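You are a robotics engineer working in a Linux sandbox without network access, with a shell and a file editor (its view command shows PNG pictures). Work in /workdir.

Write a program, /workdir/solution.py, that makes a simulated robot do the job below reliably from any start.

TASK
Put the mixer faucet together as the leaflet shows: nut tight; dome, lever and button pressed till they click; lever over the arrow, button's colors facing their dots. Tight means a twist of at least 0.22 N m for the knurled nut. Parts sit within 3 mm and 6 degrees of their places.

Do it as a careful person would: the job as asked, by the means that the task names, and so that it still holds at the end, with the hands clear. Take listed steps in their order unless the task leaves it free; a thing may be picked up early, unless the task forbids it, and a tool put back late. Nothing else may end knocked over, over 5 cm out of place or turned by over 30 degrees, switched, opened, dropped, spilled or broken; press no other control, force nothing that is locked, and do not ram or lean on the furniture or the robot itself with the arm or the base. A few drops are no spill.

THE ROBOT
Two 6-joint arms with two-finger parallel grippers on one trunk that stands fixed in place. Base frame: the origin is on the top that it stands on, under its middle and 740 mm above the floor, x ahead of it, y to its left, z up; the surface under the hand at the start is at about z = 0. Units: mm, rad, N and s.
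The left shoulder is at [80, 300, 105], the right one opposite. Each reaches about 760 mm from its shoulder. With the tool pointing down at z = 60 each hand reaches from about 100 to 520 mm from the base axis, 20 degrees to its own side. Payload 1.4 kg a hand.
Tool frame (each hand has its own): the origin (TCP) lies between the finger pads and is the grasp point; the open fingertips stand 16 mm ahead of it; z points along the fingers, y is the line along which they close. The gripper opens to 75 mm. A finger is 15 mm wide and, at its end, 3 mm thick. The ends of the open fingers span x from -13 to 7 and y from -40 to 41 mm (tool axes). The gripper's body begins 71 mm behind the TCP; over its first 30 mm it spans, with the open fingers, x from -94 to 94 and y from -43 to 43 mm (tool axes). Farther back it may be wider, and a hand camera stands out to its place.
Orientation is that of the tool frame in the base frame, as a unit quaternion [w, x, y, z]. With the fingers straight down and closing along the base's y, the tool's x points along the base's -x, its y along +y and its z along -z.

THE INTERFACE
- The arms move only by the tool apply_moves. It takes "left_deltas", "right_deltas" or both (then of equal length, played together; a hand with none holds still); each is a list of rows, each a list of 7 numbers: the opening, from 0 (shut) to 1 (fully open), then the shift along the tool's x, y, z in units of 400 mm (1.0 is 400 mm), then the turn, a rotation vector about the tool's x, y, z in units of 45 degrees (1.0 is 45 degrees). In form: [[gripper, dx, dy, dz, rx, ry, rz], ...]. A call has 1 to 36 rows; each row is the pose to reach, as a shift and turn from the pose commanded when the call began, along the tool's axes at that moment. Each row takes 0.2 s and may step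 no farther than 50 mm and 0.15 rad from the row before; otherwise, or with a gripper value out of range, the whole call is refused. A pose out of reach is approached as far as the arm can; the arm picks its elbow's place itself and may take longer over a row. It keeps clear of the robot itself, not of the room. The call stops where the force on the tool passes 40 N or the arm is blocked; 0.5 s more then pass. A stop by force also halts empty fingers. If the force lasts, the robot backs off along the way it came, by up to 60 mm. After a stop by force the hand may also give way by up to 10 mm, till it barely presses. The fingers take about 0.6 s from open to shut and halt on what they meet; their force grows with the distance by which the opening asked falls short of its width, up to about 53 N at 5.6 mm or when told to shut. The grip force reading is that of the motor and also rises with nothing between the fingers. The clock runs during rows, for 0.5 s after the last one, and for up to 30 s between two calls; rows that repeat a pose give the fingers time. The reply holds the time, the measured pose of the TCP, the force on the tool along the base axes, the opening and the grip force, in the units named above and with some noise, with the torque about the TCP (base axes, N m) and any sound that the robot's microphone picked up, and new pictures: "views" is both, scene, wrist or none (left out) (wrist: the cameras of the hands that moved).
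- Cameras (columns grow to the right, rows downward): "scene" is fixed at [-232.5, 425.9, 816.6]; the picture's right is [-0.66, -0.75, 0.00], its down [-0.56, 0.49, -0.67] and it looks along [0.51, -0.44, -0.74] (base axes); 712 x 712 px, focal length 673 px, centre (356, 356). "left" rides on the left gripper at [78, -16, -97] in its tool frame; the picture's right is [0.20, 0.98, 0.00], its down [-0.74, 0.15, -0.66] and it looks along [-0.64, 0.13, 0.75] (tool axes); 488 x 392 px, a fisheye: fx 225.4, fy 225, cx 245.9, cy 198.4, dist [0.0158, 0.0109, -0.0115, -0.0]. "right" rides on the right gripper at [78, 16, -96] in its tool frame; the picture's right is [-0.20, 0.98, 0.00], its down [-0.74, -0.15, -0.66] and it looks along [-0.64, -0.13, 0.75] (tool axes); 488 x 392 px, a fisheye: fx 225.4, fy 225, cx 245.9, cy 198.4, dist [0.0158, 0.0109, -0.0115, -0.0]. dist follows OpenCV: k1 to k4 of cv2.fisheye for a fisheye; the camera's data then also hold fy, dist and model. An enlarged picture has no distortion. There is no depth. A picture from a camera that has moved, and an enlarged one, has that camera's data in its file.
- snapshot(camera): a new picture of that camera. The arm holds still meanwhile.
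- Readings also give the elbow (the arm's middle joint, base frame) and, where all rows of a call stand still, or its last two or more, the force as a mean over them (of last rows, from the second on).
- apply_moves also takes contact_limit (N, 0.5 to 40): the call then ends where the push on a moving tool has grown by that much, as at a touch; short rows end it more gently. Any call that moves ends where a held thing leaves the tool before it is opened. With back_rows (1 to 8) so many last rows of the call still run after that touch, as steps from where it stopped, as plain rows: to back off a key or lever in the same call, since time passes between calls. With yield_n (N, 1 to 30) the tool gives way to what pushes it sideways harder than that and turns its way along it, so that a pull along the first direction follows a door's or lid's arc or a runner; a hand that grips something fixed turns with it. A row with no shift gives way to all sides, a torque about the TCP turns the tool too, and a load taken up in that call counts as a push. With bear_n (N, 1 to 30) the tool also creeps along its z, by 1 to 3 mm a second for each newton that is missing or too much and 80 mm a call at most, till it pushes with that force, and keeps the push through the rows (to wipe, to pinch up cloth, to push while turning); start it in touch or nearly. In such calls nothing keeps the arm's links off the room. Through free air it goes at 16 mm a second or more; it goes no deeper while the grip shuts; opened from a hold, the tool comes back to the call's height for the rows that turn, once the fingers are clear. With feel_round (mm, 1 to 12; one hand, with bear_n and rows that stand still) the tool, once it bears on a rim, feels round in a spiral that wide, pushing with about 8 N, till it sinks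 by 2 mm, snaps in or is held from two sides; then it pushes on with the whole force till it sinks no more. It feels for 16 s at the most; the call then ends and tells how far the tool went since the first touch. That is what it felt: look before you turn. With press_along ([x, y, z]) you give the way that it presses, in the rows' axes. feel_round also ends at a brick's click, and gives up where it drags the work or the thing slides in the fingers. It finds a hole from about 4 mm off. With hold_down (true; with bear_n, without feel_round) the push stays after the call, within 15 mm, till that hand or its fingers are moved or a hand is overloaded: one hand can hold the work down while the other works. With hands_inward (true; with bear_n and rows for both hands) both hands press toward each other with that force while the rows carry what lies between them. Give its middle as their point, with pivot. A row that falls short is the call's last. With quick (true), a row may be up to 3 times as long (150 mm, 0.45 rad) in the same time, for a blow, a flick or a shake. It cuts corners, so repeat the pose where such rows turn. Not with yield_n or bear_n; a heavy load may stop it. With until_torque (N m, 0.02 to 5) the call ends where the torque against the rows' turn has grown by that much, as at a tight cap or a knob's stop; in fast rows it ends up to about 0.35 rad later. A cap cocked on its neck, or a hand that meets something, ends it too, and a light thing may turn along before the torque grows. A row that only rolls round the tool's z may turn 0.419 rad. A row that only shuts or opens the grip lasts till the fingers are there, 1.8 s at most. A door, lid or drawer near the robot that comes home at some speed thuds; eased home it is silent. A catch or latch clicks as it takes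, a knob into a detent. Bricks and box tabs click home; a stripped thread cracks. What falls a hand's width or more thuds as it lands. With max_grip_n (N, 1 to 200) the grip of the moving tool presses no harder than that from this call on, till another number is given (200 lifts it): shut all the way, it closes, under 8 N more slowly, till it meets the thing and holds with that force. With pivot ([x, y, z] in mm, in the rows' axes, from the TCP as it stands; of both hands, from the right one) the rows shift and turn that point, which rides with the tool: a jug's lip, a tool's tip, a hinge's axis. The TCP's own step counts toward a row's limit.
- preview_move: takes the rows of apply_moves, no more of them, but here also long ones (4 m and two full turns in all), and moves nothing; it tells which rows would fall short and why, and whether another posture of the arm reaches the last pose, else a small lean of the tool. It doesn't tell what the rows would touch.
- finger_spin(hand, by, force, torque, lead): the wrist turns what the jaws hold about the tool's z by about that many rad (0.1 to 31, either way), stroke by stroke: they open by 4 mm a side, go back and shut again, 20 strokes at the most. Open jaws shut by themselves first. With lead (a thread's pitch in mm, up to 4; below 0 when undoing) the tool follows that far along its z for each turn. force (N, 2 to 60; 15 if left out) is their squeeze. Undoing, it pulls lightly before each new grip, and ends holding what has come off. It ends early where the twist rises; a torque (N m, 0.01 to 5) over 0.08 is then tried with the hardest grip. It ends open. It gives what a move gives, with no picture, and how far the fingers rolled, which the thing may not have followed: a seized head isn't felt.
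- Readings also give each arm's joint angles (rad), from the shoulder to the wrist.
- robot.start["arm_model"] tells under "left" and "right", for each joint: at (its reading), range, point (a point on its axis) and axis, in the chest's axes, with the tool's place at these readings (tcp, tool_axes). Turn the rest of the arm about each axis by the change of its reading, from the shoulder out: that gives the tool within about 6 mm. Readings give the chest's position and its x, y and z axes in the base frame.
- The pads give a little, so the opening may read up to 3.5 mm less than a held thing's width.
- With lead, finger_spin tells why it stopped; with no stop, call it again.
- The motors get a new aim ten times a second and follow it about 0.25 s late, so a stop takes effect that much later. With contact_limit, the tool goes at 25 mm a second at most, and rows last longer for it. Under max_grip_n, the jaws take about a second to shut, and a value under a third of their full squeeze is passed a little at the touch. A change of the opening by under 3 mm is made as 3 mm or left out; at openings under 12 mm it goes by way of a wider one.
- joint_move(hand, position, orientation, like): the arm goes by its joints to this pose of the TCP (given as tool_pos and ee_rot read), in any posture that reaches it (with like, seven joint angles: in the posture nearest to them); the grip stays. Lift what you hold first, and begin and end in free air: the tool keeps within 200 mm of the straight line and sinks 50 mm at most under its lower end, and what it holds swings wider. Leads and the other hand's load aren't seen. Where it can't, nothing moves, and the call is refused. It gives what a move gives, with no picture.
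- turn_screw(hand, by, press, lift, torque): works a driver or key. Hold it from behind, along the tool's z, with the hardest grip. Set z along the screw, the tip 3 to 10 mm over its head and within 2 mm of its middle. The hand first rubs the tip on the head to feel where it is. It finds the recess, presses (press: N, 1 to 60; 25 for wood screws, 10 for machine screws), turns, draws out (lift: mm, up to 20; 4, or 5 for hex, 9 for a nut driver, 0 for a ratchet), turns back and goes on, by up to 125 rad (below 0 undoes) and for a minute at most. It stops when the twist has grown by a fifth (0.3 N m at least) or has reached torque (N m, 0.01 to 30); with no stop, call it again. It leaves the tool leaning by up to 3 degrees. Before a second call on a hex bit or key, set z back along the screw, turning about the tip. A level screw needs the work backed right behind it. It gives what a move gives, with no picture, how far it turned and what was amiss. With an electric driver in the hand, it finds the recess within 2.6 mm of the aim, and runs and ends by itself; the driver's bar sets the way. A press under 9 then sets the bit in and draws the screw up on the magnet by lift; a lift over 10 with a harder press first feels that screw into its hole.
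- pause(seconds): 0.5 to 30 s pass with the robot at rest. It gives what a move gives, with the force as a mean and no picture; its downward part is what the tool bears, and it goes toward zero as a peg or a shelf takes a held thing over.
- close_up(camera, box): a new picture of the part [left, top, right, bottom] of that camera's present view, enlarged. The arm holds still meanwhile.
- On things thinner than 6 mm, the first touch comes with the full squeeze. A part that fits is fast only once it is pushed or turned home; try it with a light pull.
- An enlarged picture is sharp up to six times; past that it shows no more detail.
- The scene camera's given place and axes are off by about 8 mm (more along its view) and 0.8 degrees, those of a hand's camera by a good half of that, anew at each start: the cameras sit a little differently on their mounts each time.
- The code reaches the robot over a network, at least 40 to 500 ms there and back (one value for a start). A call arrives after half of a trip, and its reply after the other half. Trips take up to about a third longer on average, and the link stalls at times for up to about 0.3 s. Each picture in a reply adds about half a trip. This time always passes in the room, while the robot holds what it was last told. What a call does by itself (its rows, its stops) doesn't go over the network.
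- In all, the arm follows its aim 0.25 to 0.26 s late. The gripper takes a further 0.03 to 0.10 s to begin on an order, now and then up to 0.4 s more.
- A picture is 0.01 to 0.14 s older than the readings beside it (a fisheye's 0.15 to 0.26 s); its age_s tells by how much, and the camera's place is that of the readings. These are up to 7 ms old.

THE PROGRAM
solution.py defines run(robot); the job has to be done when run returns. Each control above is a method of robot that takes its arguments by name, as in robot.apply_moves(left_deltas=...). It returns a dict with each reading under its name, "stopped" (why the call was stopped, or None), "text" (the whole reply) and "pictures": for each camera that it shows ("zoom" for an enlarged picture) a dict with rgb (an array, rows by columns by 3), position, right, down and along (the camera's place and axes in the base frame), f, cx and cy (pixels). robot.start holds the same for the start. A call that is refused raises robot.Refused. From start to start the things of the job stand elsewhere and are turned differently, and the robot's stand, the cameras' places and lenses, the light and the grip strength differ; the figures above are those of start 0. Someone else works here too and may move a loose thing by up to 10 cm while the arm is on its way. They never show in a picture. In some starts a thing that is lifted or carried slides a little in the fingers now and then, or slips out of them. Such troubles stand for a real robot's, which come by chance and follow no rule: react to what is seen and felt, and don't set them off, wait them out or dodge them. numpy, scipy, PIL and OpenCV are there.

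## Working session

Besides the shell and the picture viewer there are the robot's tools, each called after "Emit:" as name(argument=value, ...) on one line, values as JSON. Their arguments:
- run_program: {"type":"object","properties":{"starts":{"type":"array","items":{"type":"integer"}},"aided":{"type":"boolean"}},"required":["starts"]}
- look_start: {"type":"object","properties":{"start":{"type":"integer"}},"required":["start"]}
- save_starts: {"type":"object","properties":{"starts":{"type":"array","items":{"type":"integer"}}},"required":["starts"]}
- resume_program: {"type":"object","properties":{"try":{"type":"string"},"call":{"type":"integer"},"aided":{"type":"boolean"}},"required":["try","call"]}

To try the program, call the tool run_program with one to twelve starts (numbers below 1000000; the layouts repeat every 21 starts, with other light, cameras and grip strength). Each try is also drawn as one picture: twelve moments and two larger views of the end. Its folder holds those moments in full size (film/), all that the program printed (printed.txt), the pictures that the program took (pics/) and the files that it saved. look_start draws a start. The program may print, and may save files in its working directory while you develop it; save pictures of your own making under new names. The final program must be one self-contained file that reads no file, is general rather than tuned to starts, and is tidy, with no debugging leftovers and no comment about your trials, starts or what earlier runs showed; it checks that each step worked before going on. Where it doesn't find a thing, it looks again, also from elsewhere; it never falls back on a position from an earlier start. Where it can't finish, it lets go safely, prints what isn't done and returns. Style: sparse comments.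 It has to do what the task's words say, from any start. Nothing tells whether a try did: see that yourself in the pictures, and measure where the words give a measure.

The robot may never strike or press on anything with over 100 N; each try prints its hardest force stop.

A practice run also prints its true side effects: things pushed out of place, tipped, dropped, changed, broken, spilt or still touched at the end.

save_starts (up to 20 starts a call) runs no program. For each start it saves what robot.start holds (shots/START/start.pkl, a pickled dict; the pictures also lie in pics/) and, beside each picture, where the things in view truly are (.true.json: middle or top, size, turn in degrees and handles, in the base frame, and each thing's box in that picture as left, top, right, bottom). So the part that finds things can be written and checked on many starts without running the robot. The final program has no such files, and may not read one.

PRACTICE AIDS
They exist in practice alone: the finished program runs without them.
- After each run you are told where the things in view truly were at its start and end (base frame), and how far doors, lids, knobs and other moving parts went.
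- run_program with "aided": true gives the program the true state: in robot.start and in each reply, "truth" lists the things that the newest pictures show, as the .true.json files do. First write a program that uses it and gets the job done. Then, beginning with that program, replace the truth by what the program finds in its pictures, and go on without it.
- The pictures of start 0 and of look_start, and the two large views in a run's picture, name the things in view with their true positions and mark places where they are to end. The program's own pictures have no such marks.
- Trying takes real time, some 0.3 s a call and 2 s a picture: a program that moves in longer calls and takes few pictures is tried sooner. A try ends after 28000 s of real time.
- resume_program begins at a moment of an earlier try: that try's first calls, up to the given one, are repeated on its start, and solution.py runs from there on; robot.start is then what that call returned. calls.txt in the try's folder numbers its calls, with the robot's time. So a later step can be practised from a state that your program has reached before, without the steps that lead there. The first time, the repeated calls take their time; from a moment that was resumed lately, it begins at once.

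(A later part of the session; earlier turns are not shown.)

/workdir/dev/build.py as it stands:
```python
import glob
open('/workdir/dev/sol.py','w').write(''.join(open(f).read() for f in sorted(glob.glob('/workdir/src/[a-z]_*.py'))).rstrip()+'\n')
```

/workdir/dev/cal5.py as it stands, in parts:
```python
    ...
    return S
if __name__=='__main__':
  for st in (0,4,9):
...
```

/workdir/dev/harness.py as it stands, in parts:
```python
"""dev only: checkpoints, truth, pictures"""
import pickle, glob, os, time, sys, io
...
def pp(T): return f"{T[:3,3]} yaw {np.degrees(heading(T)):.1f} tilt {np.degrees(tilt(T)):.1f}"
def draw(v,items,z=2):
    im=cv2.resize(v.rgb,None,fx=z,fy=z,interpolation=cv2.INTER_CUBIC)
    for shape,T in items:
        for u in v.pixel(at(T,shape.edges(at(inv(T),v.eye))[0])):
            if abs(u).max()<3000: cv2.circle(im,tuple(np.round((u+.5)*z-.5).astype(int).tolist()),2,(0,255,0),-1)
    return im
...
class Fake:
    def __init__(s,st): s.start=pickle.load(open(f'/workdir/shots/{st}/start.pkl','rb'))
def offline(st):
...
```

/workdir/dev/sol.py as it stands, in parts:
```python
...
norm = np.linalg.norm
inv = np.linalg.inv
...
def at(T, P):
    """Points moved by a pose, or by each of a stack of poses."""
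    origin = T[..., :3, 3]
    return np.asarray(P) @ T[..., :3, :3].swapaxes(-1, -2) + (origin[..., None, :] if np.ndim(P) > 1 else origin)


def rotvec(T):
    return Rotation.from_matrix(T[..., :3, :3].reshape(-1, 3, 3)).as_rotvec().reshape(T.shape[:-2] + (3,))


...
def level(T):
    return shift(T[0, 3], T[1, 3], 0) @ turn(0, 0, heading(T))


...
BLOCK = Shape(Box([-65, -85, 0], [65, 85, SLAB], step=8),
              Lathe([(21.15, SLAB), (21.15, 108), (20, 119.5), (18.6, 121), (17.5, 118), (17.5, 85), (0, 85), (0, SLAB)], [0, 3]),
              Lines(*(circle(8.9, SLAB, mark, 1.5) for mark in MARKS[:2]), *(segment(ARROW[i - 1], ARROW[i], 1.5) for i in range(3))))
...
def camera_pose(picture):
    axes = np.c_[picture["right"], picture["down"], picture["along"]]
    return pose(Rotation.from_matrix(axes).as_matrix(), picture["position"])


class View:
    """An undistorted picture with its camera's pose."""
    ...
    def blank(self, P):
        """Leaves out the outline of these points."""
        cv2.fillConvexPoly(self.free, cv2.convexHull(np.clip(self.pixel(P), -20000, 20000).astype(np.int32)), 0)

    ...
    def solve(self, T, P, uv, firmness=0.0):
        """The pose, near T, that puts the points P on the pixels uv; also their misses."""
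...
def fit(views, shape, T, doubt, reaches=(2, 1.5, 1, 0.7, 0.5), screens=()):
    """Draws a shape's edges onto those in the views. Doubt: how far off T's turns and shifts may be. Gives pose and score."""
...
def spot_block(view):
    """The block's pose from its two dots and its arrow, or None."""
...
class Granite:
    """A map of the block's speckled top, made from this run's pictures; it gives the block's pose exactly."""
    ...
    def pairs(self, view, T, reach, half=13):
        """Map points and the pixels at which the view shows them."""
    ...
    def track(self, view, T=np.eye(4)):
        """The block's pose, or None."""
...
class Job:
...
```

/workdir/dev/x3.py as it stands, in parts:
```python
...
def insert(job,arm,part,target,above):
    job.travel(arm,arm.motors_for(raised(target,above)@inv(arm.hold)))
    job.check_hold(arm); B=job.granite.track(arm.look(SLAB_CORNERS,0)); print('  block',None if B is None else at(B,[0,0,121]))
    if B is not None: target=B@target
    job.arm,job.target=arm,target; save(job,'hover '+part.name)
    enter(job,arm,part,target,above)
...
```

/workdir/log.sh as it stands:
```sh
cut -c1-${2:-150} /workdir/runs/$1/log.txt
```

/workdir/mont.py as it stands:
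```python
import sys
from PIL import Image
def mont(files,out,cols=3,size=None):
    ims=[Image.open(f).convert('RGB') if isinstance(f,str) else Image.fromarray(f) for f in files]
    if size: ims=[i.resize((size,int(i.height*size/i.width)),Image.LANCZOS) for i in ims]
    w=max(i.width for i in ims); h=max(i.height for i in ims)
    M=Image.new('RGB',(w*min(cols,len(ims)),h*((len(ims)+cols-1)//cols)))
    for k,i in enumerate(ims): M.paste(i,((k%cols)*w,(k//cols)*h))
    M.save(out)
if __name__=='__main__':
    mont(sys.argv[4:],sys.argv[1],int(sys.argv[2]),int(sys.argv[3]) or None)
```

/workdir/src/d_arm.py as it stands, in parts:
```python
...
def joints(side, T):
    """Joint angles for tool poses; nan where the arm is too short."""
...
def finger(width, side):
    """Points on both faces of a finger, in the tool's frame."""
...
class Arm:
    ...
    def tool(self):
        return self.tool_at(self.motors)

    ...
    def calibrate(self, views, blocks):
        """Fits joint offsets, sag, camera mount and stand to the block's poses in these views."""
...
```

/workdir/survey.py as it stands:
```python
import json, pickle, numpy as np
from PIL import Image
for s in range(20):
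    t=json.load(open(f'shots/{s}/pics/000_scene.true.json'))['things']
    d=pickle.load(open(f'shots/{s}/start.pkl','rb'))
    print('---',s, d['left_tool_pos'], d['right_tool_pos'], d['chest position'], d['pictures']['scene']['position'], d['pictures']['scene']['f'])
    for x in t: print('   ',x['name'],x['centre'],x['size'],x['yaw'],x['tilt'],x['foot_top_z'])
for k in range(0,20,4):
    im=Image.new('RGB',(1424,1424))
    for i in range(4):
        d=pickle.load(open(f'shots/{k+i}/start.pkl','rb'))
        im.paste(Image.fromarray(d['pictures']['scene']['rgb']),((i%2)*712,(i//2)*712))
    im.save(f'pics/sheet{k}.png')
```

View /workdir/start0/pics/000_scene.png

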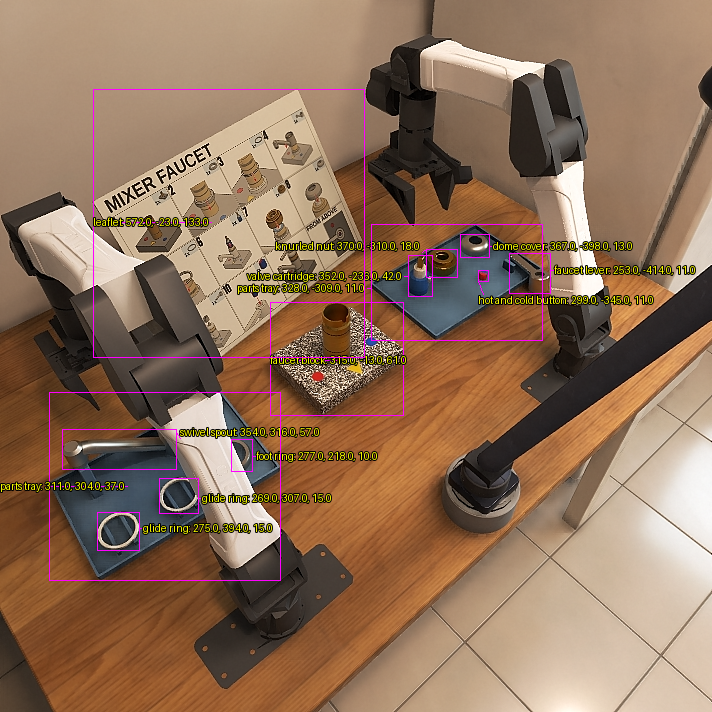

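```bash
cd /workdir; ./log.sh 015_start0 170 | head -330
```

```text
left arm calibrated to 0.4 mm
right arm calibrated to 0.4 mm
== CKPT call 47 t=101.1 real=81 wait=63 pics=22 calibrated
foot ring right 1.8 [ 0.  0. 43.] yaw -15.0 tilt 0.0 lean 43.0
  pre #0 foot ring: [-37.11 231.03   3.95] yaw -8.0 tilt 0.2 score 0.77
  pre #1 foot ring: [-36.82 230.66   3.47] yaw -8.0 tilt 0.3 score 0.80
  pre #2 foot ring: [-36.93 230.95   3.58] yaw -8.0 tilt 0.2 score 0.81
      [-0.04  0.02 12.73] [-0.8  0.2  1. ]
      [0.83 0.17 3.79] [-0.7 -0.8  0.1]
      [ 0.83  0.2  -0.19] [-0.5  0.9  0.6]
  grasp miss [ 0.83  0.2  -0.19] width 56.6 [0.3 0.8 1.6]
   slip 0.7976693383485877 0.7927999298264384 [ 0.11  0.23 -0.05] [ 0.03 -0.02  0.03]
  hand #3 foot ring: [ -2.92   0.29 136.27] yaw -15.1 tilt 1.0 score 0.79
   moved in hand [-0.75  0.28  0.16] [0.01 0.1  0.  ]
  block [  0.56  -0.35 120.84]
== CKPT call 61 t=134.6 real=111 wait=88 pics=27 hover foot ring
      [-3.48  0.51 12.26] [-0.3 -0.3  0.4]
      [ 0.53 -0.48  8.07] [-0.4  0.  -0.9]
      [ 0.36 -0.4   5.06] [0.  0.7 0.1]
      [ 0.6  -0.11  2.74] [0.1 0.3 1.3]
      [-0.15 -0.25  2.36] [0.2 0.3 0.6]
      [ 0.47 -0.33  1.66] [ 0.4  0.1 -0.6]
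      [-0.42 -0.25  0.26] [-0.1 -0.1  0.3]
  settle [-0.42 -0.25  0.26] 6 calls [  0.15  -0.57 124.26] yaw -15.1 tilt 0.1 F [-0.1 -0.1  0.3] w 56.6
    slide 122.3 [ -0.11  -0.24 123.34] yaw -14.9 tilt 0.2 [-0.7 -0.1 -0.7]
    slide 120.1 [  0.14  -0.1  121.87] yaw -15.0 tilt 0.0 [-0.7  0.  -0.5]
    slide 116.8 [  0.15  -0.34 118.99] yaw -15.0 tilt 0.0 [-0.9 -1.6  2.7]
    slide 110.8 [  0.5   -0.31 118.21] yaw -15.1 tilt 0.5 [-2.2 -2.3  7.9]
    wiggle 0 [ -0.65  -2.03 102.41] yaw -15.0 tilt 1.5 [0.8 2.  0.3]
    slide 100.4 [ 0.38 -1.65 93.35] yaw -15.0 tilt 0.8 [-0.8  0.  -0.3]
    slide 90.1 [-0.27 -0.95 88.  ] yaw -15.0 tilt 0.4 [1.  0.7 0.5]
    slide 82.9 [-0.38 -0.75 83.15] yaw -15.1 tilt 0.0 [0.5 0.4 1.2]
    slide 75.0 [-0.27 -0.54 78.84] yaw -15.1 tilt 0.3 [-0.1 -0.3  1. ]
    slide 65.7 [-0.11 -0.87 65.2 ] yaw -15.2 tilt 0.1 [-1.1 -0.9  1. ]
    slide 51.2 [ 0.18 -1.11 50.83] yaw -15.2 tilt 0.4 [-0.4 -0.4 -0.6]
    slide 42.8 [ 0.39 -0.97 42.76] yaw -15.1 tilt 0.2 [0.  0.5 1. ]
  slid True
== CKPT call 79 t=159.9 real=135 wait=112 pics=27 in foot ring
  seat #4 foot ring: [-1.19  1.02 33.39] yaw -15.1 tilt 0.7 score 0.59
== CKPT call 83 t=166.2 real=140 wait=116 pics=28 done foot ring
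lower glide ring left 1.5 [ 0.  0. 53.] yaw 0.0 tilt 0.0 lean 36.0
  pre #5 lower glide ring: [-40.06 407.83  13.66] yaw -4.0 tilt 0.3 score 0.84
  pre #6 lower glide ring: [-40.36 408.01  13.73] yaw -4.0 tilt 0.2 score 0.78
  pre #7 lower glide ring: [-40.04 407.28  13.96] yaw -4.0 tilt 0.6 score 0.74
      [-0.22 -0.69 11.09] [-0.7  0.9  1. ]
      [ 0.08 -0.12  4.69] [-0.5  1.5  0.5]
      [ 0.83 -0.41  1.94] [-0.3  0.3  0.6]
      [-0.95 -1.34 -1.11] [-0.1  0.1  0.5]
      [-1.26 -0.43 -1.32] [-1.3 -0.8  0.9]
      [ 0.16  0.5  -1.29] [0.5 0.4 0.6]
  grasp miss [ 0.16  0.5  -1.29] width 49.2 [-0.2  0.4  1. ]
   slip 0.6850705183084376 0.6895035297868835 [-0.96  0.25  0.31] [ 0.04  0.17 -0.24]
  hand #8 lower glide ring: [ -0.76   1.56 145.93] yaw -0.1 tilt 1.0 score 0.69
   moved in hand [-1.16  0.95  0.26] [-0.26  0.56  0.  ]
  block [ -0.52   0.11 120.4 ]
== CKPT call 101 t=198.6 real=176 wait=147 pics=33 hover lower glide ring
      [-0.39  1.36 21.9 ] [1.1 0.2 0.9]
      [0.36 0.52 9.41] [ 0.3 -0.9  0.2]
      [-0.53  0.38  5.4 ] [-0.3 -0.1  0.1]
      [-0.1  -0.01  3.51] [ 1.1  0.  -0.3]
      [0.22 0.23 2.71] [-0.7  0.4  0.4]
      [ 0.41 -0.14  1.59] [ 0.1  0.3 -0.6]
      [ 0.42 -0.43  1.09] [0.5 0.3 1.3]
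      [-0.7   0.13 -1.93] [-0.1  1.3  0.8]
      [-0.39  0.23 -2.12] [-0.2  0.3  0. ]
  settle [-0.39  0.23 -2.12] 8 calls [ -0.88   0.43 121.88] yaw 0.2 tilt 0.2 F [-0.2  0.3  0. ] w 49.2
    slide 119.9 [  0.6    0.34 119.52] yaw -0.0 tilt 0.2 [ 0.3 -0.3  0.8]
    slide 116.3 [ -0.31  -0.28 119.31] yaw -0.0 tilt 0.2 [ 0.6 -0.9  2. ]
    wiggle 0 [ -2.66   1.7  107.85] yaw 0.1 tilt 0.9 [ 1.  -0.6 -0.8]
    slide 105.9 [ -1.45  -0.11 103.78] yaw -0.0 tilt 0.3 [ 2.2 -1.4  0.5]
    slide 100.6 [ -1.11   0.64 100.11] yaw 0.1 tilt 0.2 [-0.2 -1.5  1.2]
    slide 95.0 [-0.63  0.28 96.23] yaw -0.1 tilt 0.2 [ 0.5 -0.6  0.4]
    slide 88.0 [-0.56  0.53 90.17] yaw -0.1 tilt 0.3 [ 0.3 -0.1 -0.3]
    slide 77.1 [-0.07  1.22 81.63] yaw -0.0 tilt 0.4 [0.8 0.3 0.8]
    slide 67.6 [-1.12  1.05 64.61] yaw 0.1 tilt 0.5 [-0.7  0.8  0.1]
    slide 52.4 [-0.55  0.97 52.29] yaw 0.1 tilt 0.2 [ 0.  -0.5  0. ]
  slid True
== CKPT call 119 t=223.6 real=208 wait=179 pics=33 in lower glide ring
  seat #9 lower glide ring: [-0.24  0.18 44.44] yaw -0.0 tilt 0.4 score 0.70
== CKPT call 123 t=229.9 real=214 wait=185 pics=34 done lower glide ring
spout left 2.3 [ 0.   0.  45.5] yaw -30.0 tilt 0.0 lean 29.0
  pre #10 spout: [ 34.05 269.57   3.07] yaw -93.4 tilt 0.1 score 0.66
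  pre #11 spout: [ 33.31 269.76   3.16] yaw -93.2 tilt 0.5 score 0.61
  pre #12 spout: [ 32.93 269.48   3.75] yaw -94.1 tilt 1.0 score 0.58
      [ 1.45 -0.88 11.53] [0.1 0.6 1.4]
      [0.35 0.58 5.83] [0.8 0.  0.3]
      [-0.25 -0.04  1.13] [0.5 1.1 0.5]
      [-0.72 -0.14  0.05] [-0.5 -0.1  1.1]
  grasp miss [-0.72 -0.14  0.05] width 52.3 [-1.3  0.5  0.8]
   slip 0.5599364687364208 0.6206502807115183 [-0.01 -0.06  0.05] [-0.05 -0.09 14.97]
  hand #13 spout: [  0.88  -0.16 129.8 ] yaw -29.4 tilt 1.9 score 0.62
   moved in hand [ 1.69  0.13 -0.64] [ 1.28 -3.14  0.58]
  block [ -0.09   0.34 121.24]
== CKPT call 138 t=256.6 real=246 wait=211 pics=39 hover spout
      [ 0.72 -0.5   5.79] [ 0.9 -1.5 -1.3]
      [-0.34 -0.97  4.99] [ 1.7 -2.1 -1.8]
      [0.44 0.96 2.02] [ 0.8 -1.5 -1.9]
      [0.25 0.28 1.22] [ 0.7 -2.2 -2.3]
      [-0.02  0.46  1.02] [ 0.   0.4 -3.8]
      [-0.87  0.11  1.51] [-0.5 -0.6 -2.5]
      [-0.94 -0.04  1.49] [-0.8  2.1 -4. ]
      [-0.54  0.38  1.6 ] [-0.3  0.4 -3.1]
      [ 1.72 -0.66  2.3 ] [ 0.3 -1.4 -1.5]
      [ 0.69 -0.46 -1.11] [-0.5 -1.1 -2.1]
      [-0.24 -0.41 -1.62] [ 1.1 -1.9 -0.9]
  settle [-0.24 -0.41 -1.62] 10 calls [ -0.19  -0.09 122.38] yaw -30.1 tilt 0.2 F [ 1.1 -1.9 -0.9] w 52.3
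    slide 120.4 [ -0.06   1.13 120.58] yaw -30.0 tilt 0.3 [ 1.6 -0.3 -2.4]
    slide 117.4 [ -0.18   1.17 115.17] yaw -29.8 tilt 0.4 [ 0.8 -2.1 -1.9]
    slide 110.0 [  0.33   1.19 109.08] yaw -30.0 tilt 0.1 [ 1.  -2.2 -1.3]
    slide 101 [ -0.52   1.3  102.85] yaw -30.1 tilt 0.3 [ 0.6 -0.5 -0.2]
    slide 101 [ -1.14   0.68 102.66] yaw -30.1 tilt 0.3 [ 1.  -0.3 -0.3]
    wiggle 0 [ -1.32   0.43 101.41] yaw -29.0 tilt 1.6 [-1.3  1.9 -3. ]
  slid True
   bear [ -1.26   0.16 100.88] yaw -29.0 tilt 2.7 F [-0.5 -0.3  8.7] w 51.8
== CKPT call 155 t=281.6 real=273 wait=238 pics=39 in spout
  seat #14 spout: [  0.8   -0.48 102.73] yaw -33.0 tilt 6.9 score 0.66
== CKPT call 159 t=287.5 real=279 wait=243 pics=40 done spout
upper glide ring left 1.3 [  0.    0.  102.5] yaw -45.0 tilt 0.0 lean 22.0
  pre #15 upper glide ring: [-46.68 321.31  13.19] yaw -4.0 tilt 0.4 score 0.89
  pre #16 upper glide ring: [-46.71 321.13  13.18] yaw -4.0 tilt 0.5 score 0.87
  pre #17 upper glide ring: [-46.87 320.55  13.31] yaw -4.0 tilt 0.2 score 0.85
      [ 0.33  1.5  13.42] [-0.3  0.3  0.7]
      [-0.29  0.71  6.84] [-0.1 -0.1  1.5]
      [-0.67  0.31  2.85] [-0.1 -0.3  1.4]
      [ 0.42 -0.25 -0.21] [-0.6  0.1  1.2]
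  grasp miss [ 0.42 -0.25 -0.21] width 49.2 [-0.2  0.5  2.8]
   slip 0.0 0.0 [ 0.35  0.22 -0.25] [ 0.64 -0.38  0.35]
  hand #18 upper glide ring: [  2.48  -4.27 131.04] yaw -46.3 tilt 1.3 score 0.00
   moved in hand [ 1.76  0.82 -1.03] [ 0.26 -0.54  0.  ]
  block [ -0.27   0.34 121.06]
== CKPT call 174 t=310.0 real=304 wait=263 pics=45 hover upper glide ring
      [ 2.73 -4.53  7.03] [ 0.9 -1.   1. ]
      [-0.86  1.14  2.  ] [ 1.4 -2.5  1.4]
      [-0.57  0.82  0.8 ] [ 0.8 -1.7  1.3]
      [ 0.1  -0.09  0.39] [ 0.7 -0.7  0.3]
  settle [ 0.1  -0.09  0.39] 3 calls [ -0.15   0.27 124.39] yaw -44.7 tilt 0.1 F [ 0.7 -0.7  0.3] w 49.2
    slide 122.4 [  0.16  -0.32 123.21] yaw -44.7 tilt 0.5 [ 1.3 -1.4  0.6]
    slide 120.0 [ -0.77   0.45 120.29] yaw -44.8 tilt 0.3 [ 1.6 -2.   1. ]
    slide 115.2 [ -0.39  -0.37 119.8 ] yaw -45.1 tilt 0.3 [ 1.  -2.4  3.8]
    wiggle 0 [  1.01   0.85 115.83] yaw -45.0 tilt 0.5 [-0.5  0.  -0.2]
    slide 113.8 [  1.12   0.83 115.84] yaw -45.0 tilt 0.6 [ 0.8 -0.2  0.8]
    wiggle 0 [  1.14   1.08 109.52] yaw -45.0 tilt 0.4 [-1.3  0.7 -1.7]
    slide 107.5 [  1.48   0.04 108.92] yaw -45.0 tilt 0.6 [ 0.8 -1.4  0.5]
    wiggle 0 [  0.91   0.94 104.03] yaw -44.9 tilt 0.6 [-0.7  0.   0.3]
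  slid True
== CKPT call 185 t=339.9 real=348 wait=307 pics=45 in upper glide ring
  seat #19 upper glide ring: [ 0.54  0.83 99.22] yaw -45.0 tilt 1.4 score 0.68
== CKPT call 189 t=346.9 real=355 wait=314 pics=46 done upper glide ring
```

```bash
cd /workdir; ls; ls runs/001_start0/pics 2>/dev/null | head -30; ls runs/015_start1/pics | head -60; ./log.sh 015_start1 170 | head -40
```

```text
dev
log.sh
mont.py
pics
runs
shots
solution.py
src
start0
survey.py
000_left.json
000_left.png
000_right.json
000_right.png
000_scene.json
000_scene.png
004_zoom.json
004_zoom.png
007_zoom.json
007_zoom.png
009_zoom.json
009_zoom.png
012_zoom.json
012_zoom.png
014_zoom.json
014_zoom.png
017_zoom.json
017_zoom.png
019_zoom.json
019_zoom.png
022_zoom.json
022_zoom.png
024_zoom.json
024_zoom.png
027_zoom.json
027_zoom.png
030_zoom.json
030_zoom.png
034_zoom.json
034_zoom.png
037_zoom.json
037_zoom.png
039_zoom.json
039_zoom.png
042_zoom.json
042_zoom.png
045_zoom.json
045_zoom.png
048_zoom.json
048_zoom.png
050_zoom.json
050_zoom.png
053_zoom.json
053_zoom.png
055_zoom.json
055_zoom.png
058_zoom.json
058_zoom.png
060_zoom.json
060_zoom.png
063_zoom.json
063_zoom.png
065_zoom.json
065_zoom.png
068_zoom.json
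068_zoom.png
077_zoom.json
077_zoom.png
078_zoom.json
078_zoom.png
left arm calibrated to 1.0 mm
right arm calibrated to 0.8 mm
== CKPT call 46 t=111.1 real=87 wait=66 pics=22 calibrated
foot ring right 2.1 [ 0.  0. 43.] yaw -45.0 tilt 0.0 lean 43.0
  pre #0 foot ring: [-35.76 213.36   1.24] yaw 1.0 tilt 0.1 score 0.79
  pre #1 foot ring: [-36.02 214.01   1.04] yaw 1.0 tilt 0.1 score 0.75
  pre #2 foot ring: [-35.23 214.11   1.04] yaw 1.0 tilt 0.1 score 0.80
  grasp miss [-0.82  0.12  0.4 ] width 56.4 [ 0.8 -0.1  0.3]
   slip 0.7127722328320832 0.7395255975700095 [-0.53 -0.45  0.11] [-0.03  0.09 -0.11]
  hand #3 foot ring: [ -3.71  -1.03 139.47] yaw -44.3 tilt 1.8 score 0.74
   moved in hand [-1.32 -1.27 -0.82] [-0.5  -0.43 -0.  ]
  block [  2.76  -0.88 120.7 ]
== CKPT call 61 t=150.7 real=120 wait=94 pics=27 hover foot ring
  settle [-0.19  0.1  -1.63] 9 calls [  2.81  -0.77 122.37] yaw -45.2 tilt 0.1 F [0.4 0.9 0.2] w 55.4
    slide 120.4 [  3.11  -0.31 120.79] yaw -45.1 tilt 0.1 [ 0.2 -0.3  0.3]
    slide 117.6 [  3.55   0.29 116.16] yaw -45.2 tilt 0.2 [0.9 0.7 0.6]
    slide 111.0 [  3.74  -0.03 110.74] yaw -45.2 tilt 0.4 [0.9 1.1 0.2]
    slide 102.5 [  3.73   0.63 104.33] yaw -45.3 tilt 0.6 [0.8 0.6 0.9]
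    slide 91.2 [ 3.61  0.58 94.38] yaw -45.3 tilt 0.9 [0.4 1.3 0.5]
    slide 80.4 [ 3.84  0.46 80.28] yaw -45.3 tilt 0.7 [0.6 1.3 0.7]
    slide 66.3 [ 4.13  0.14 67.9 ] yaw -45.2 tilt 0.9 [1.2 0.9 0.4]
    slide 53.9 [ 4.18  0.53 54.73] yaw -45.1 tilt 0.4 [1.9 1.4 0.3]
    slide 42.7 [ 4.04  0.69 44.34] yaw -45.1 tilt 0.6 [1.1 1.3 1.6]
    slide 42.7 [ 4.12  0.84 43.07] yaw -45.1 tilt 0.4 [0.6 0.9 0.9]
  slid True
== CKPT call 80 t=177.3 real=144 wait=118 pics=27 in foot ring
  seat #4 foot ring: [ 3.58  1.84 30.26] yaw -45.2 tilt 0.6 score 0.82
== CKPT call 84 t=184.4 real=152 wait=125 pics=28 done foot ring
lower glide ring left 1.5 [ 0.  0. 53.] yaw -120.0 tilt 0.0 lean 36.0
  pre #5 lower glide ring: [-39.83 380.19   9.21] yaw 1.0 tilt 0.7 score 0.85
  pre #6 lower glide ring: [-38.6  379.34   8.97] yaw 1.0 tilt 0.3 score 0.79
  pre #7 lower glide ring: [-37.25 379.2    9.01] yaw 1.0 tilt 0.1 score 0.74
  grasp miss [-0.41  0.65 -0.58] width 49.2 [-0.6 -0.9  1.2]
   slip 0.7484279393275931 0.7153035625299063 [13.96  5.13  2.83] [-6.94 12.19 -0.01]
  hand #8 lower glide ring: [  1.55 -10.77 144.89] yaw -119.9 tilt 15.1 score 0.75
   moved in hand [12.5   7.18  2.39] [-7.57 13.04 -0.02]
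  block [  2.55  -4.8  121.02]
== CKPT call 100 t=217.8 real=190 wait=159 pics=33 hover lower glide ring
  settle [ 0.09  0.33 -0.15] 9 calls [  2.49  -4.48 123.85] yaw -120.2 tilt 0.3 F [-1.5  1.1 -1.2] w 48.8
    slide 121.8 [  2.49  -5.   123.87] yaw -120.3 tilt 0.3 [0.3 0.5 0.5]
```

```bash
cd /workdir; ls pics survey.py; ls runs/00[1-3]*/ | head -60; python3 mont.py /tmp/m.png 6 330 $(ls runs/015_start1/pics/0[0-6]*_zoom.png | head -24)
```

```text
survey.py

pics:
d4a.png
d4b.png
d9a.png
d9b.png
m.png
m2.png
sheet0.png
sheet12.png
sheet16.png
sheet4.png
sheet8.png
runs/002_start0/:
calls.txt
film
film.png
pics
printed.txt
solution.py

runs/003_start9/:
calls.txt
film
film.png
pics
printed.txt
solution.py
test.txt
```

View /tmp/m.png

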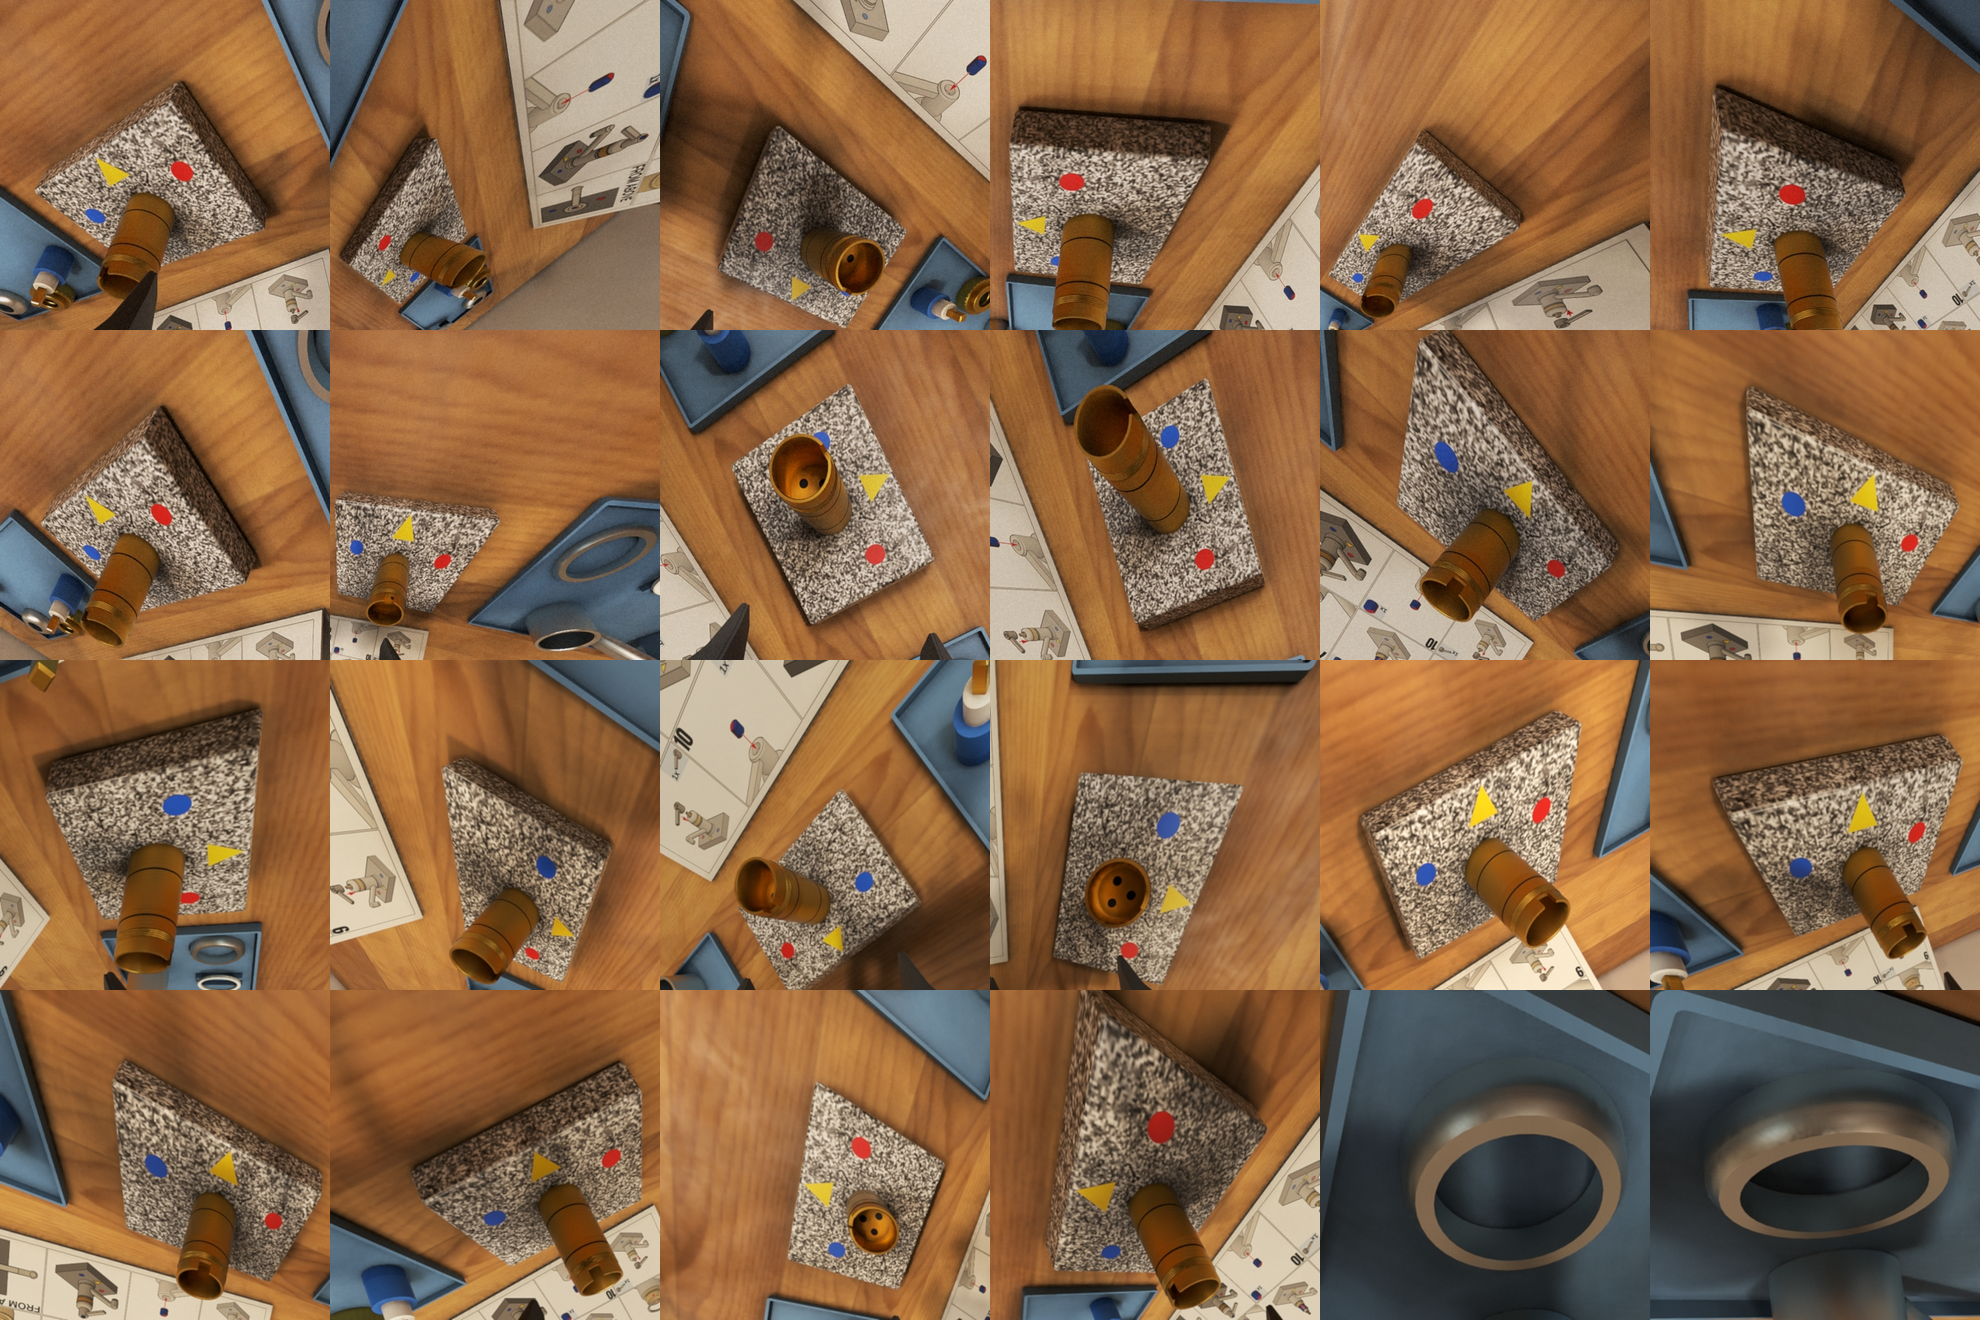

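```bash
cd /workdir; cat runs/015_start1/pics/004_zoom.json; cat > dev/cal7.py <<'EOF'
from harness import *
import json
from PIL import Image
def load(f):
    d=json.load(open(f.replace('.png','.json'))); d=dict(d); d['rgb']=np.array(Image.open(f).convert('RGB')); return d
def views(run,st):
    class R: start=pickle.load(open(f'/workdir/shots/{st}/start.pkl','rb'))
    job=Job(R); pic=R.start['pictures']['scene']; block=level(spot_block(View(pic,camera_pose(pic))))
    out=[]
    for a in job.arms: a.stand=inv(block)
    for i,f in enumerate(sorted(glob.glob(f'/workdir/runs/{run}/pics/*_zoom.png'))[:22]):
        a=job.arms[i//11]; p=load(f); a.motors=joints(a.side,camera_pose(p)@inv(a.given_mount)); v=View(p,a.tool@a.mount); v.motors=a.motors
        for s in (1,-1): v.blank(at(a.tool,finger(73,s)*[1.05,1.03,1.05]))
        out.append((a,v))
    return job,out
if __name__=='__main__':
    run=sys.argv[1]; job,vs=views(run,int(run.split('start')[1])); shots=[]
    for a,v in vs:
        T=spot_block(v)
        if T is None: print('none'); continue
        T2,sc=fit([v],BLOCK,T,[.3]*3+[40]*3,(6,4,3,2,1.5,1,1)); print(pp(T),'|',pp(T2),round(sc,2)); shots.append((a,v,T2))
    g=Granite([s[1] for s in shots],[s[2] for s in shots])
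    sh=[(a,v,g.track(v,T),T) for a,v,T in shots]
    for a,v,T,T0 in sh:
        if T is None: print('lost'); continue
        P,uv=g.pairs(v,T,6); D=inv(T0)@T; print(len(P),np.median(norm(v.solve(T,P,uv)[1],axis=1)).round(2),D[:3,3],np.degrees(rotvec(D)))
    for a in job.arms: print(a.calibrate(*zip(*[(v,T) for o,v,T,_ in sh if o is a and T is not None])))
    cv2.imwrite('/tmp/g.png',np.clip(g.map*150+128,0,255))
EOF
cd dev; python3 build.py; python3 cal7.py 015_start1
```

```text
{"position": [173.2, 103.6, 278.5], "right": [0.4996, 0.8547, -0.1413], "down": [0.4552, -0.1202, 0.8822], "along": [0.737, -0.5051, -0.4491], "f": 507.2, "cx": 390.6, "cy": 478.4, "age_s": 0.193}[-23.88 -18.52  16.58] yaw -0.0 tilt 3.5 | [-24.64 -17.56  17.11] yaw 0.1 tilt 3.2 0.74
[-29.23 -18.6    9.65] yaw -0.6 tilt 3.4 | [-30.69 -13.08  13.02] yaw -0.4 tilt 3.3 0.78
none
[-19.97 -36.35  -0.38] yaw -2.3 tilt 6.2 | [-18.83 -33.15   1.67] yaw -0.6 tilt 6.2 0.48
[-23.18 -13.04  10.68] yaw 0.2 tilt 3.0 | [-23.52 -14.32   8.57] yaw 0.1 tilt 3.1 0.76
[-32.56 -12.8   14.21] yaw -0.7 tilt 3.2 | [-32.57 -14.57  12.81] yaw -0.9 tilt 3.4 0.72
[-18.71 -15.06  18.53] yaw -0.4 tilt 3.7 | [-20.17 -11.39  20.52] yaw -0.2 tilt 2.9 0.73
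none
none
[-10.13  -2.03  14.88] yaw 1.0 tilt 2.5 | [-10.29   0.4   17.55] yaw 1.3 tilt 2.2 0.73
[-29.86 -17.64  11.5 ] yaw 0.7 tilt 2.3 | [-29.43 -17.85  10.21] yaw 0.4 tilt 2.7 0.72
[-9.43 11.59  7.08] yaw 1.5 tilt 2.3 | [-8.72 12.07  5.71] yaw 1.6 tilt 1.9 0.76
[-3.72 -5.44  0.46] yaw 1.8 tilt 1.5 | [-3.1  -7.76  2.46] yaw 1.3 tilt 2.4 0.71
[-9.58 19.84 10.3 ] yaw 2.0 tilt 2.2 | [-9.25 18.64 12.13] yaw 1.7 tilt 2.5 0.73
[-27.31  21.2    2.85] yaw 1.2 tilt 1.5 | [-27.17  22.15   0.08] yaw 1.2 tilt 2.1 0.73
[-14.27  16.72  -1.37] yaw 1.2 tilt 1.3 | [-14.58  17.19  -4.59] yaw 1.3 tilt 1.6 0.66
[-8.28 -3.97  5.19] yaw 1.2 tilt 2.2 | [-7.74 -4.08  5.29] yaw 1.1 tilt 2.5 0.68
[-12.38   3.88   7.04] yaw 1.3 tilt 2.5 | [-12.05   4.03   6.47] yaw 1.4 tilt 1.8 0.76
[-17.13  19.21   3.97] yaw 1.1 tilt 1.8 | [-16.5   19.65   2.63] yaw 1.4 tilt 2.1 0.74
[-18.71  10.42   6.64] yaw 0.7 tilt 1.9 | [-18.87  10.82   6.27] yaw 1.2 tilt 1.9 0.76
[-9.72  7.7  -1.34] yaw 1.2 tilt 0.1 | [-8.67  7.82 -2.19] yaw 1.2 tilt 1.8 0.74
[-24.97  14.32  -1.42] yaw 1.3 tilt 1.8 | [-25.38  14.59  -1.75] yaw 1.6 tilt 2.1 0.73
205 0.02 [-2.22  4.56  6.51] [ 0.08 -0.38 -0.04]
210 0.03 [-0.94  7.73  7.42] [ 0.53 -0.29  0.17]
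219 0.03 [ 1.21 30.43 23.72] [ 3.48 -1.59  0.78]
201 0.03 [-1.18  2.81  7.42] [-0.21 -0.4  -0.08]
203 0.02 [-1.92  6.32  5.84] [ 0.4  -0.36  0.08]
206 0.02 [-2.71  8.38  7.23] [ 0.09 -0.27  0.05]
202 0.02 [-0.76  3.16  6.3 ] [ 0.09 -0.02 -0.26]
229 0.03 [-4.06 -1.03  5.57] [-0.   -0.58 -0.05]
214 0.02 [-2.96 -3.1   6.01] [ 0.29 -0.37  0.08]
207 0.03 [-0.62 -8.6   5.25] [-0.1   0.02 -0.01]
198 0.03 [-1.38 -6.29  4.94] [-0.09  0.26 -0.1 ]
209 0.02 [-2.32 -3.69  7.15] [ 0.22 -0.14  0.08]
189 0.02 [ 0.76 -1.55  8.29] [ 0.5   0.05 -0.12]
212 0.02 [-3.43 -4.18  4.95] [ 0.14 -0.03  0.05]
216 0.02 [-2.72 -3.08  3.75] [ 0.26 -0.57 -0.02]
231 0.02 [-4.45 -1.31  6.61] [ 0.17 -0.56  0.11]
231 0.03 [-3.94 -1.47  3.84] [-0.01 -0.67 -0.17]
222 0.02 [ 0.13  0.22 10.16] [ 0.39 -0.35 -0.02]
206 0.02 [-2.08  1.35  3.99] [-0.18 -0.18 -0.21]
0.8873762529647934
0.8096918822113294/workdir/dev/sol.py:377: RuntimeWarning: invalid value encountered in cast
  cv2.fillConvexPoly(self.free, cv2.convexHull(np.clip(self.pixel(P), -20000, 20000).astype(np.int32)), 0)
[ WARN:0@9.993] global loadsave.cpp:1063 imwrite_ Unsupported depth image for selected encoder is fallbacked to CV_8U.
```

```bash
cd /workdir/dev; cat > cal8.py <<'EOF'
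from cal7 import *
run=sys.argv[1]; job,vs=views(run,int(run.split('start')[1])); shots=[]
for a,v in vs:
    if not np.isfinite(v.camera).all(): continue
    T=spot_block(v)
    if T is None: continue
    T2,sc=fit([v],BLOCK,T,[.3]*3+[40]*3,(6,4,3,2,1.5,1,1)); shots.append((a,v,T2))
g=Granite([s[1] for s in shots],[s[2] for s in shots])
ims=[]
for a,v,T in shots:
    T2=g.track(v,T); print([g.dot(v,T,m)[:2] for m in MARKS[:2]],[g.dot(v,T2,m)[:2] for m in MARKS[:2]])
    ims.append(draw(v,[(BLOCK,T2)]))
sys.path.insert(0,'/workdir'); from mont import mont
mont([ims[0],ims[1],ims[8],ims[10]],'/tmp/m.png',2,900)
EOF
python3 cal8.py 015_start1
```

```text
[array([-19.74,  55.01]), array([-19.72, -55.4 ])] [array([-20.47,  54.97]), array([-20.28, -52.62])]
[array([-19.99,  54.64]), array([-20.1 , -55.43])] [array([-20.49,  54.94]), array([-20.71, -52.72])]
[array([-19.33,  54.5 ]), array([-22.68, -54.2 ])] [array([-20.56,  54.85]), array([-25.03, -54.94])]
[array([-19.94,  55.16]), array([-19.84, -55.9 ])] [array([-20.53,  55.07]), array([-20.36, -52.54])]
[array([-19.79,  54.9 ]), array([-19.75, -55.36])] [array([-20.52,  54.88]), array([-20.31, -52.73])]
[array([-19.73,  55.21]), array([-19.51, -55.68])] [array([-20.46,  54.9 ]), array([-20.28, -52.71])]
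[array([-19.69,  54.92]), array([-20.06, -55.23])] [array([-20.54,  55.03]), array([-20.33, -52.57])]
[array([-19.78,  55.34]), array([-19.69, -55.27])] [array([-20.33,  55.22]), array([-20.19, -52.45])]
[array([-19.9 ,  55.54]), array([-19.87, -55.09])] [array([-20.44,  55.27]), array([-20.26, -52.36])]
[array([-19.55,  54.99]), array([-19.86, -54.82])] [array([-19.49,  55.3 ]), array([-20.36, -52.07])]
[array([-20.2 ,  55.07]), array([-20.09, -54.96])] [array([-20.54,  55.44]), array([-20.28, -52.17])]
[array([-19.99,  55.65]), array([-19.77, -55.12])] [array([-20.48,  55.25]), array([-20.28, -52.36])]
[array([-19.85,  55.74]), array([-19.81, -55.59])] [array([-20.57,  55.23]), array([-20.37, -52.39])]
[array([-19.98,  55.19]), array([-19.92, -54.92])] [array([-20.4 ,  55.32]), array([-20.25, -52.26])]
[array([-19.65,  55.42]), array([-20.02, -54.99])] [array([-20.35,  55.34]), array([-20.22, -52.25])]
[array([-20.01,  55.25]), array([-19.8 , -55.09])] [array([-20.42,  55.13]), array([-20.16, -52.44])]
[array([-19.66,  55.07]), array([-19.75, -55.16])] [array([-20.25,  55.24]), array([-20.06, -52.48])]
[array([-19.91,  55.32]), array([-19.83, -55.45])] [array([-20.52,  55.16]), array([-20.35, -52.4 ])]
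[array([-19.91,  55.07]), array([-19.77, -55.51])] [array([-20.47,  55.08]), array([-20.15, -52.59])]/workdir/dev/sol.py:377: RuntimeWarning: invalid value encountered in cast
  cv2.fillConvexPoly(self.free, cv2.convexHull(np.clip(self.pixel(P), -20000, 20000).astype(np.int32)), 0)
```

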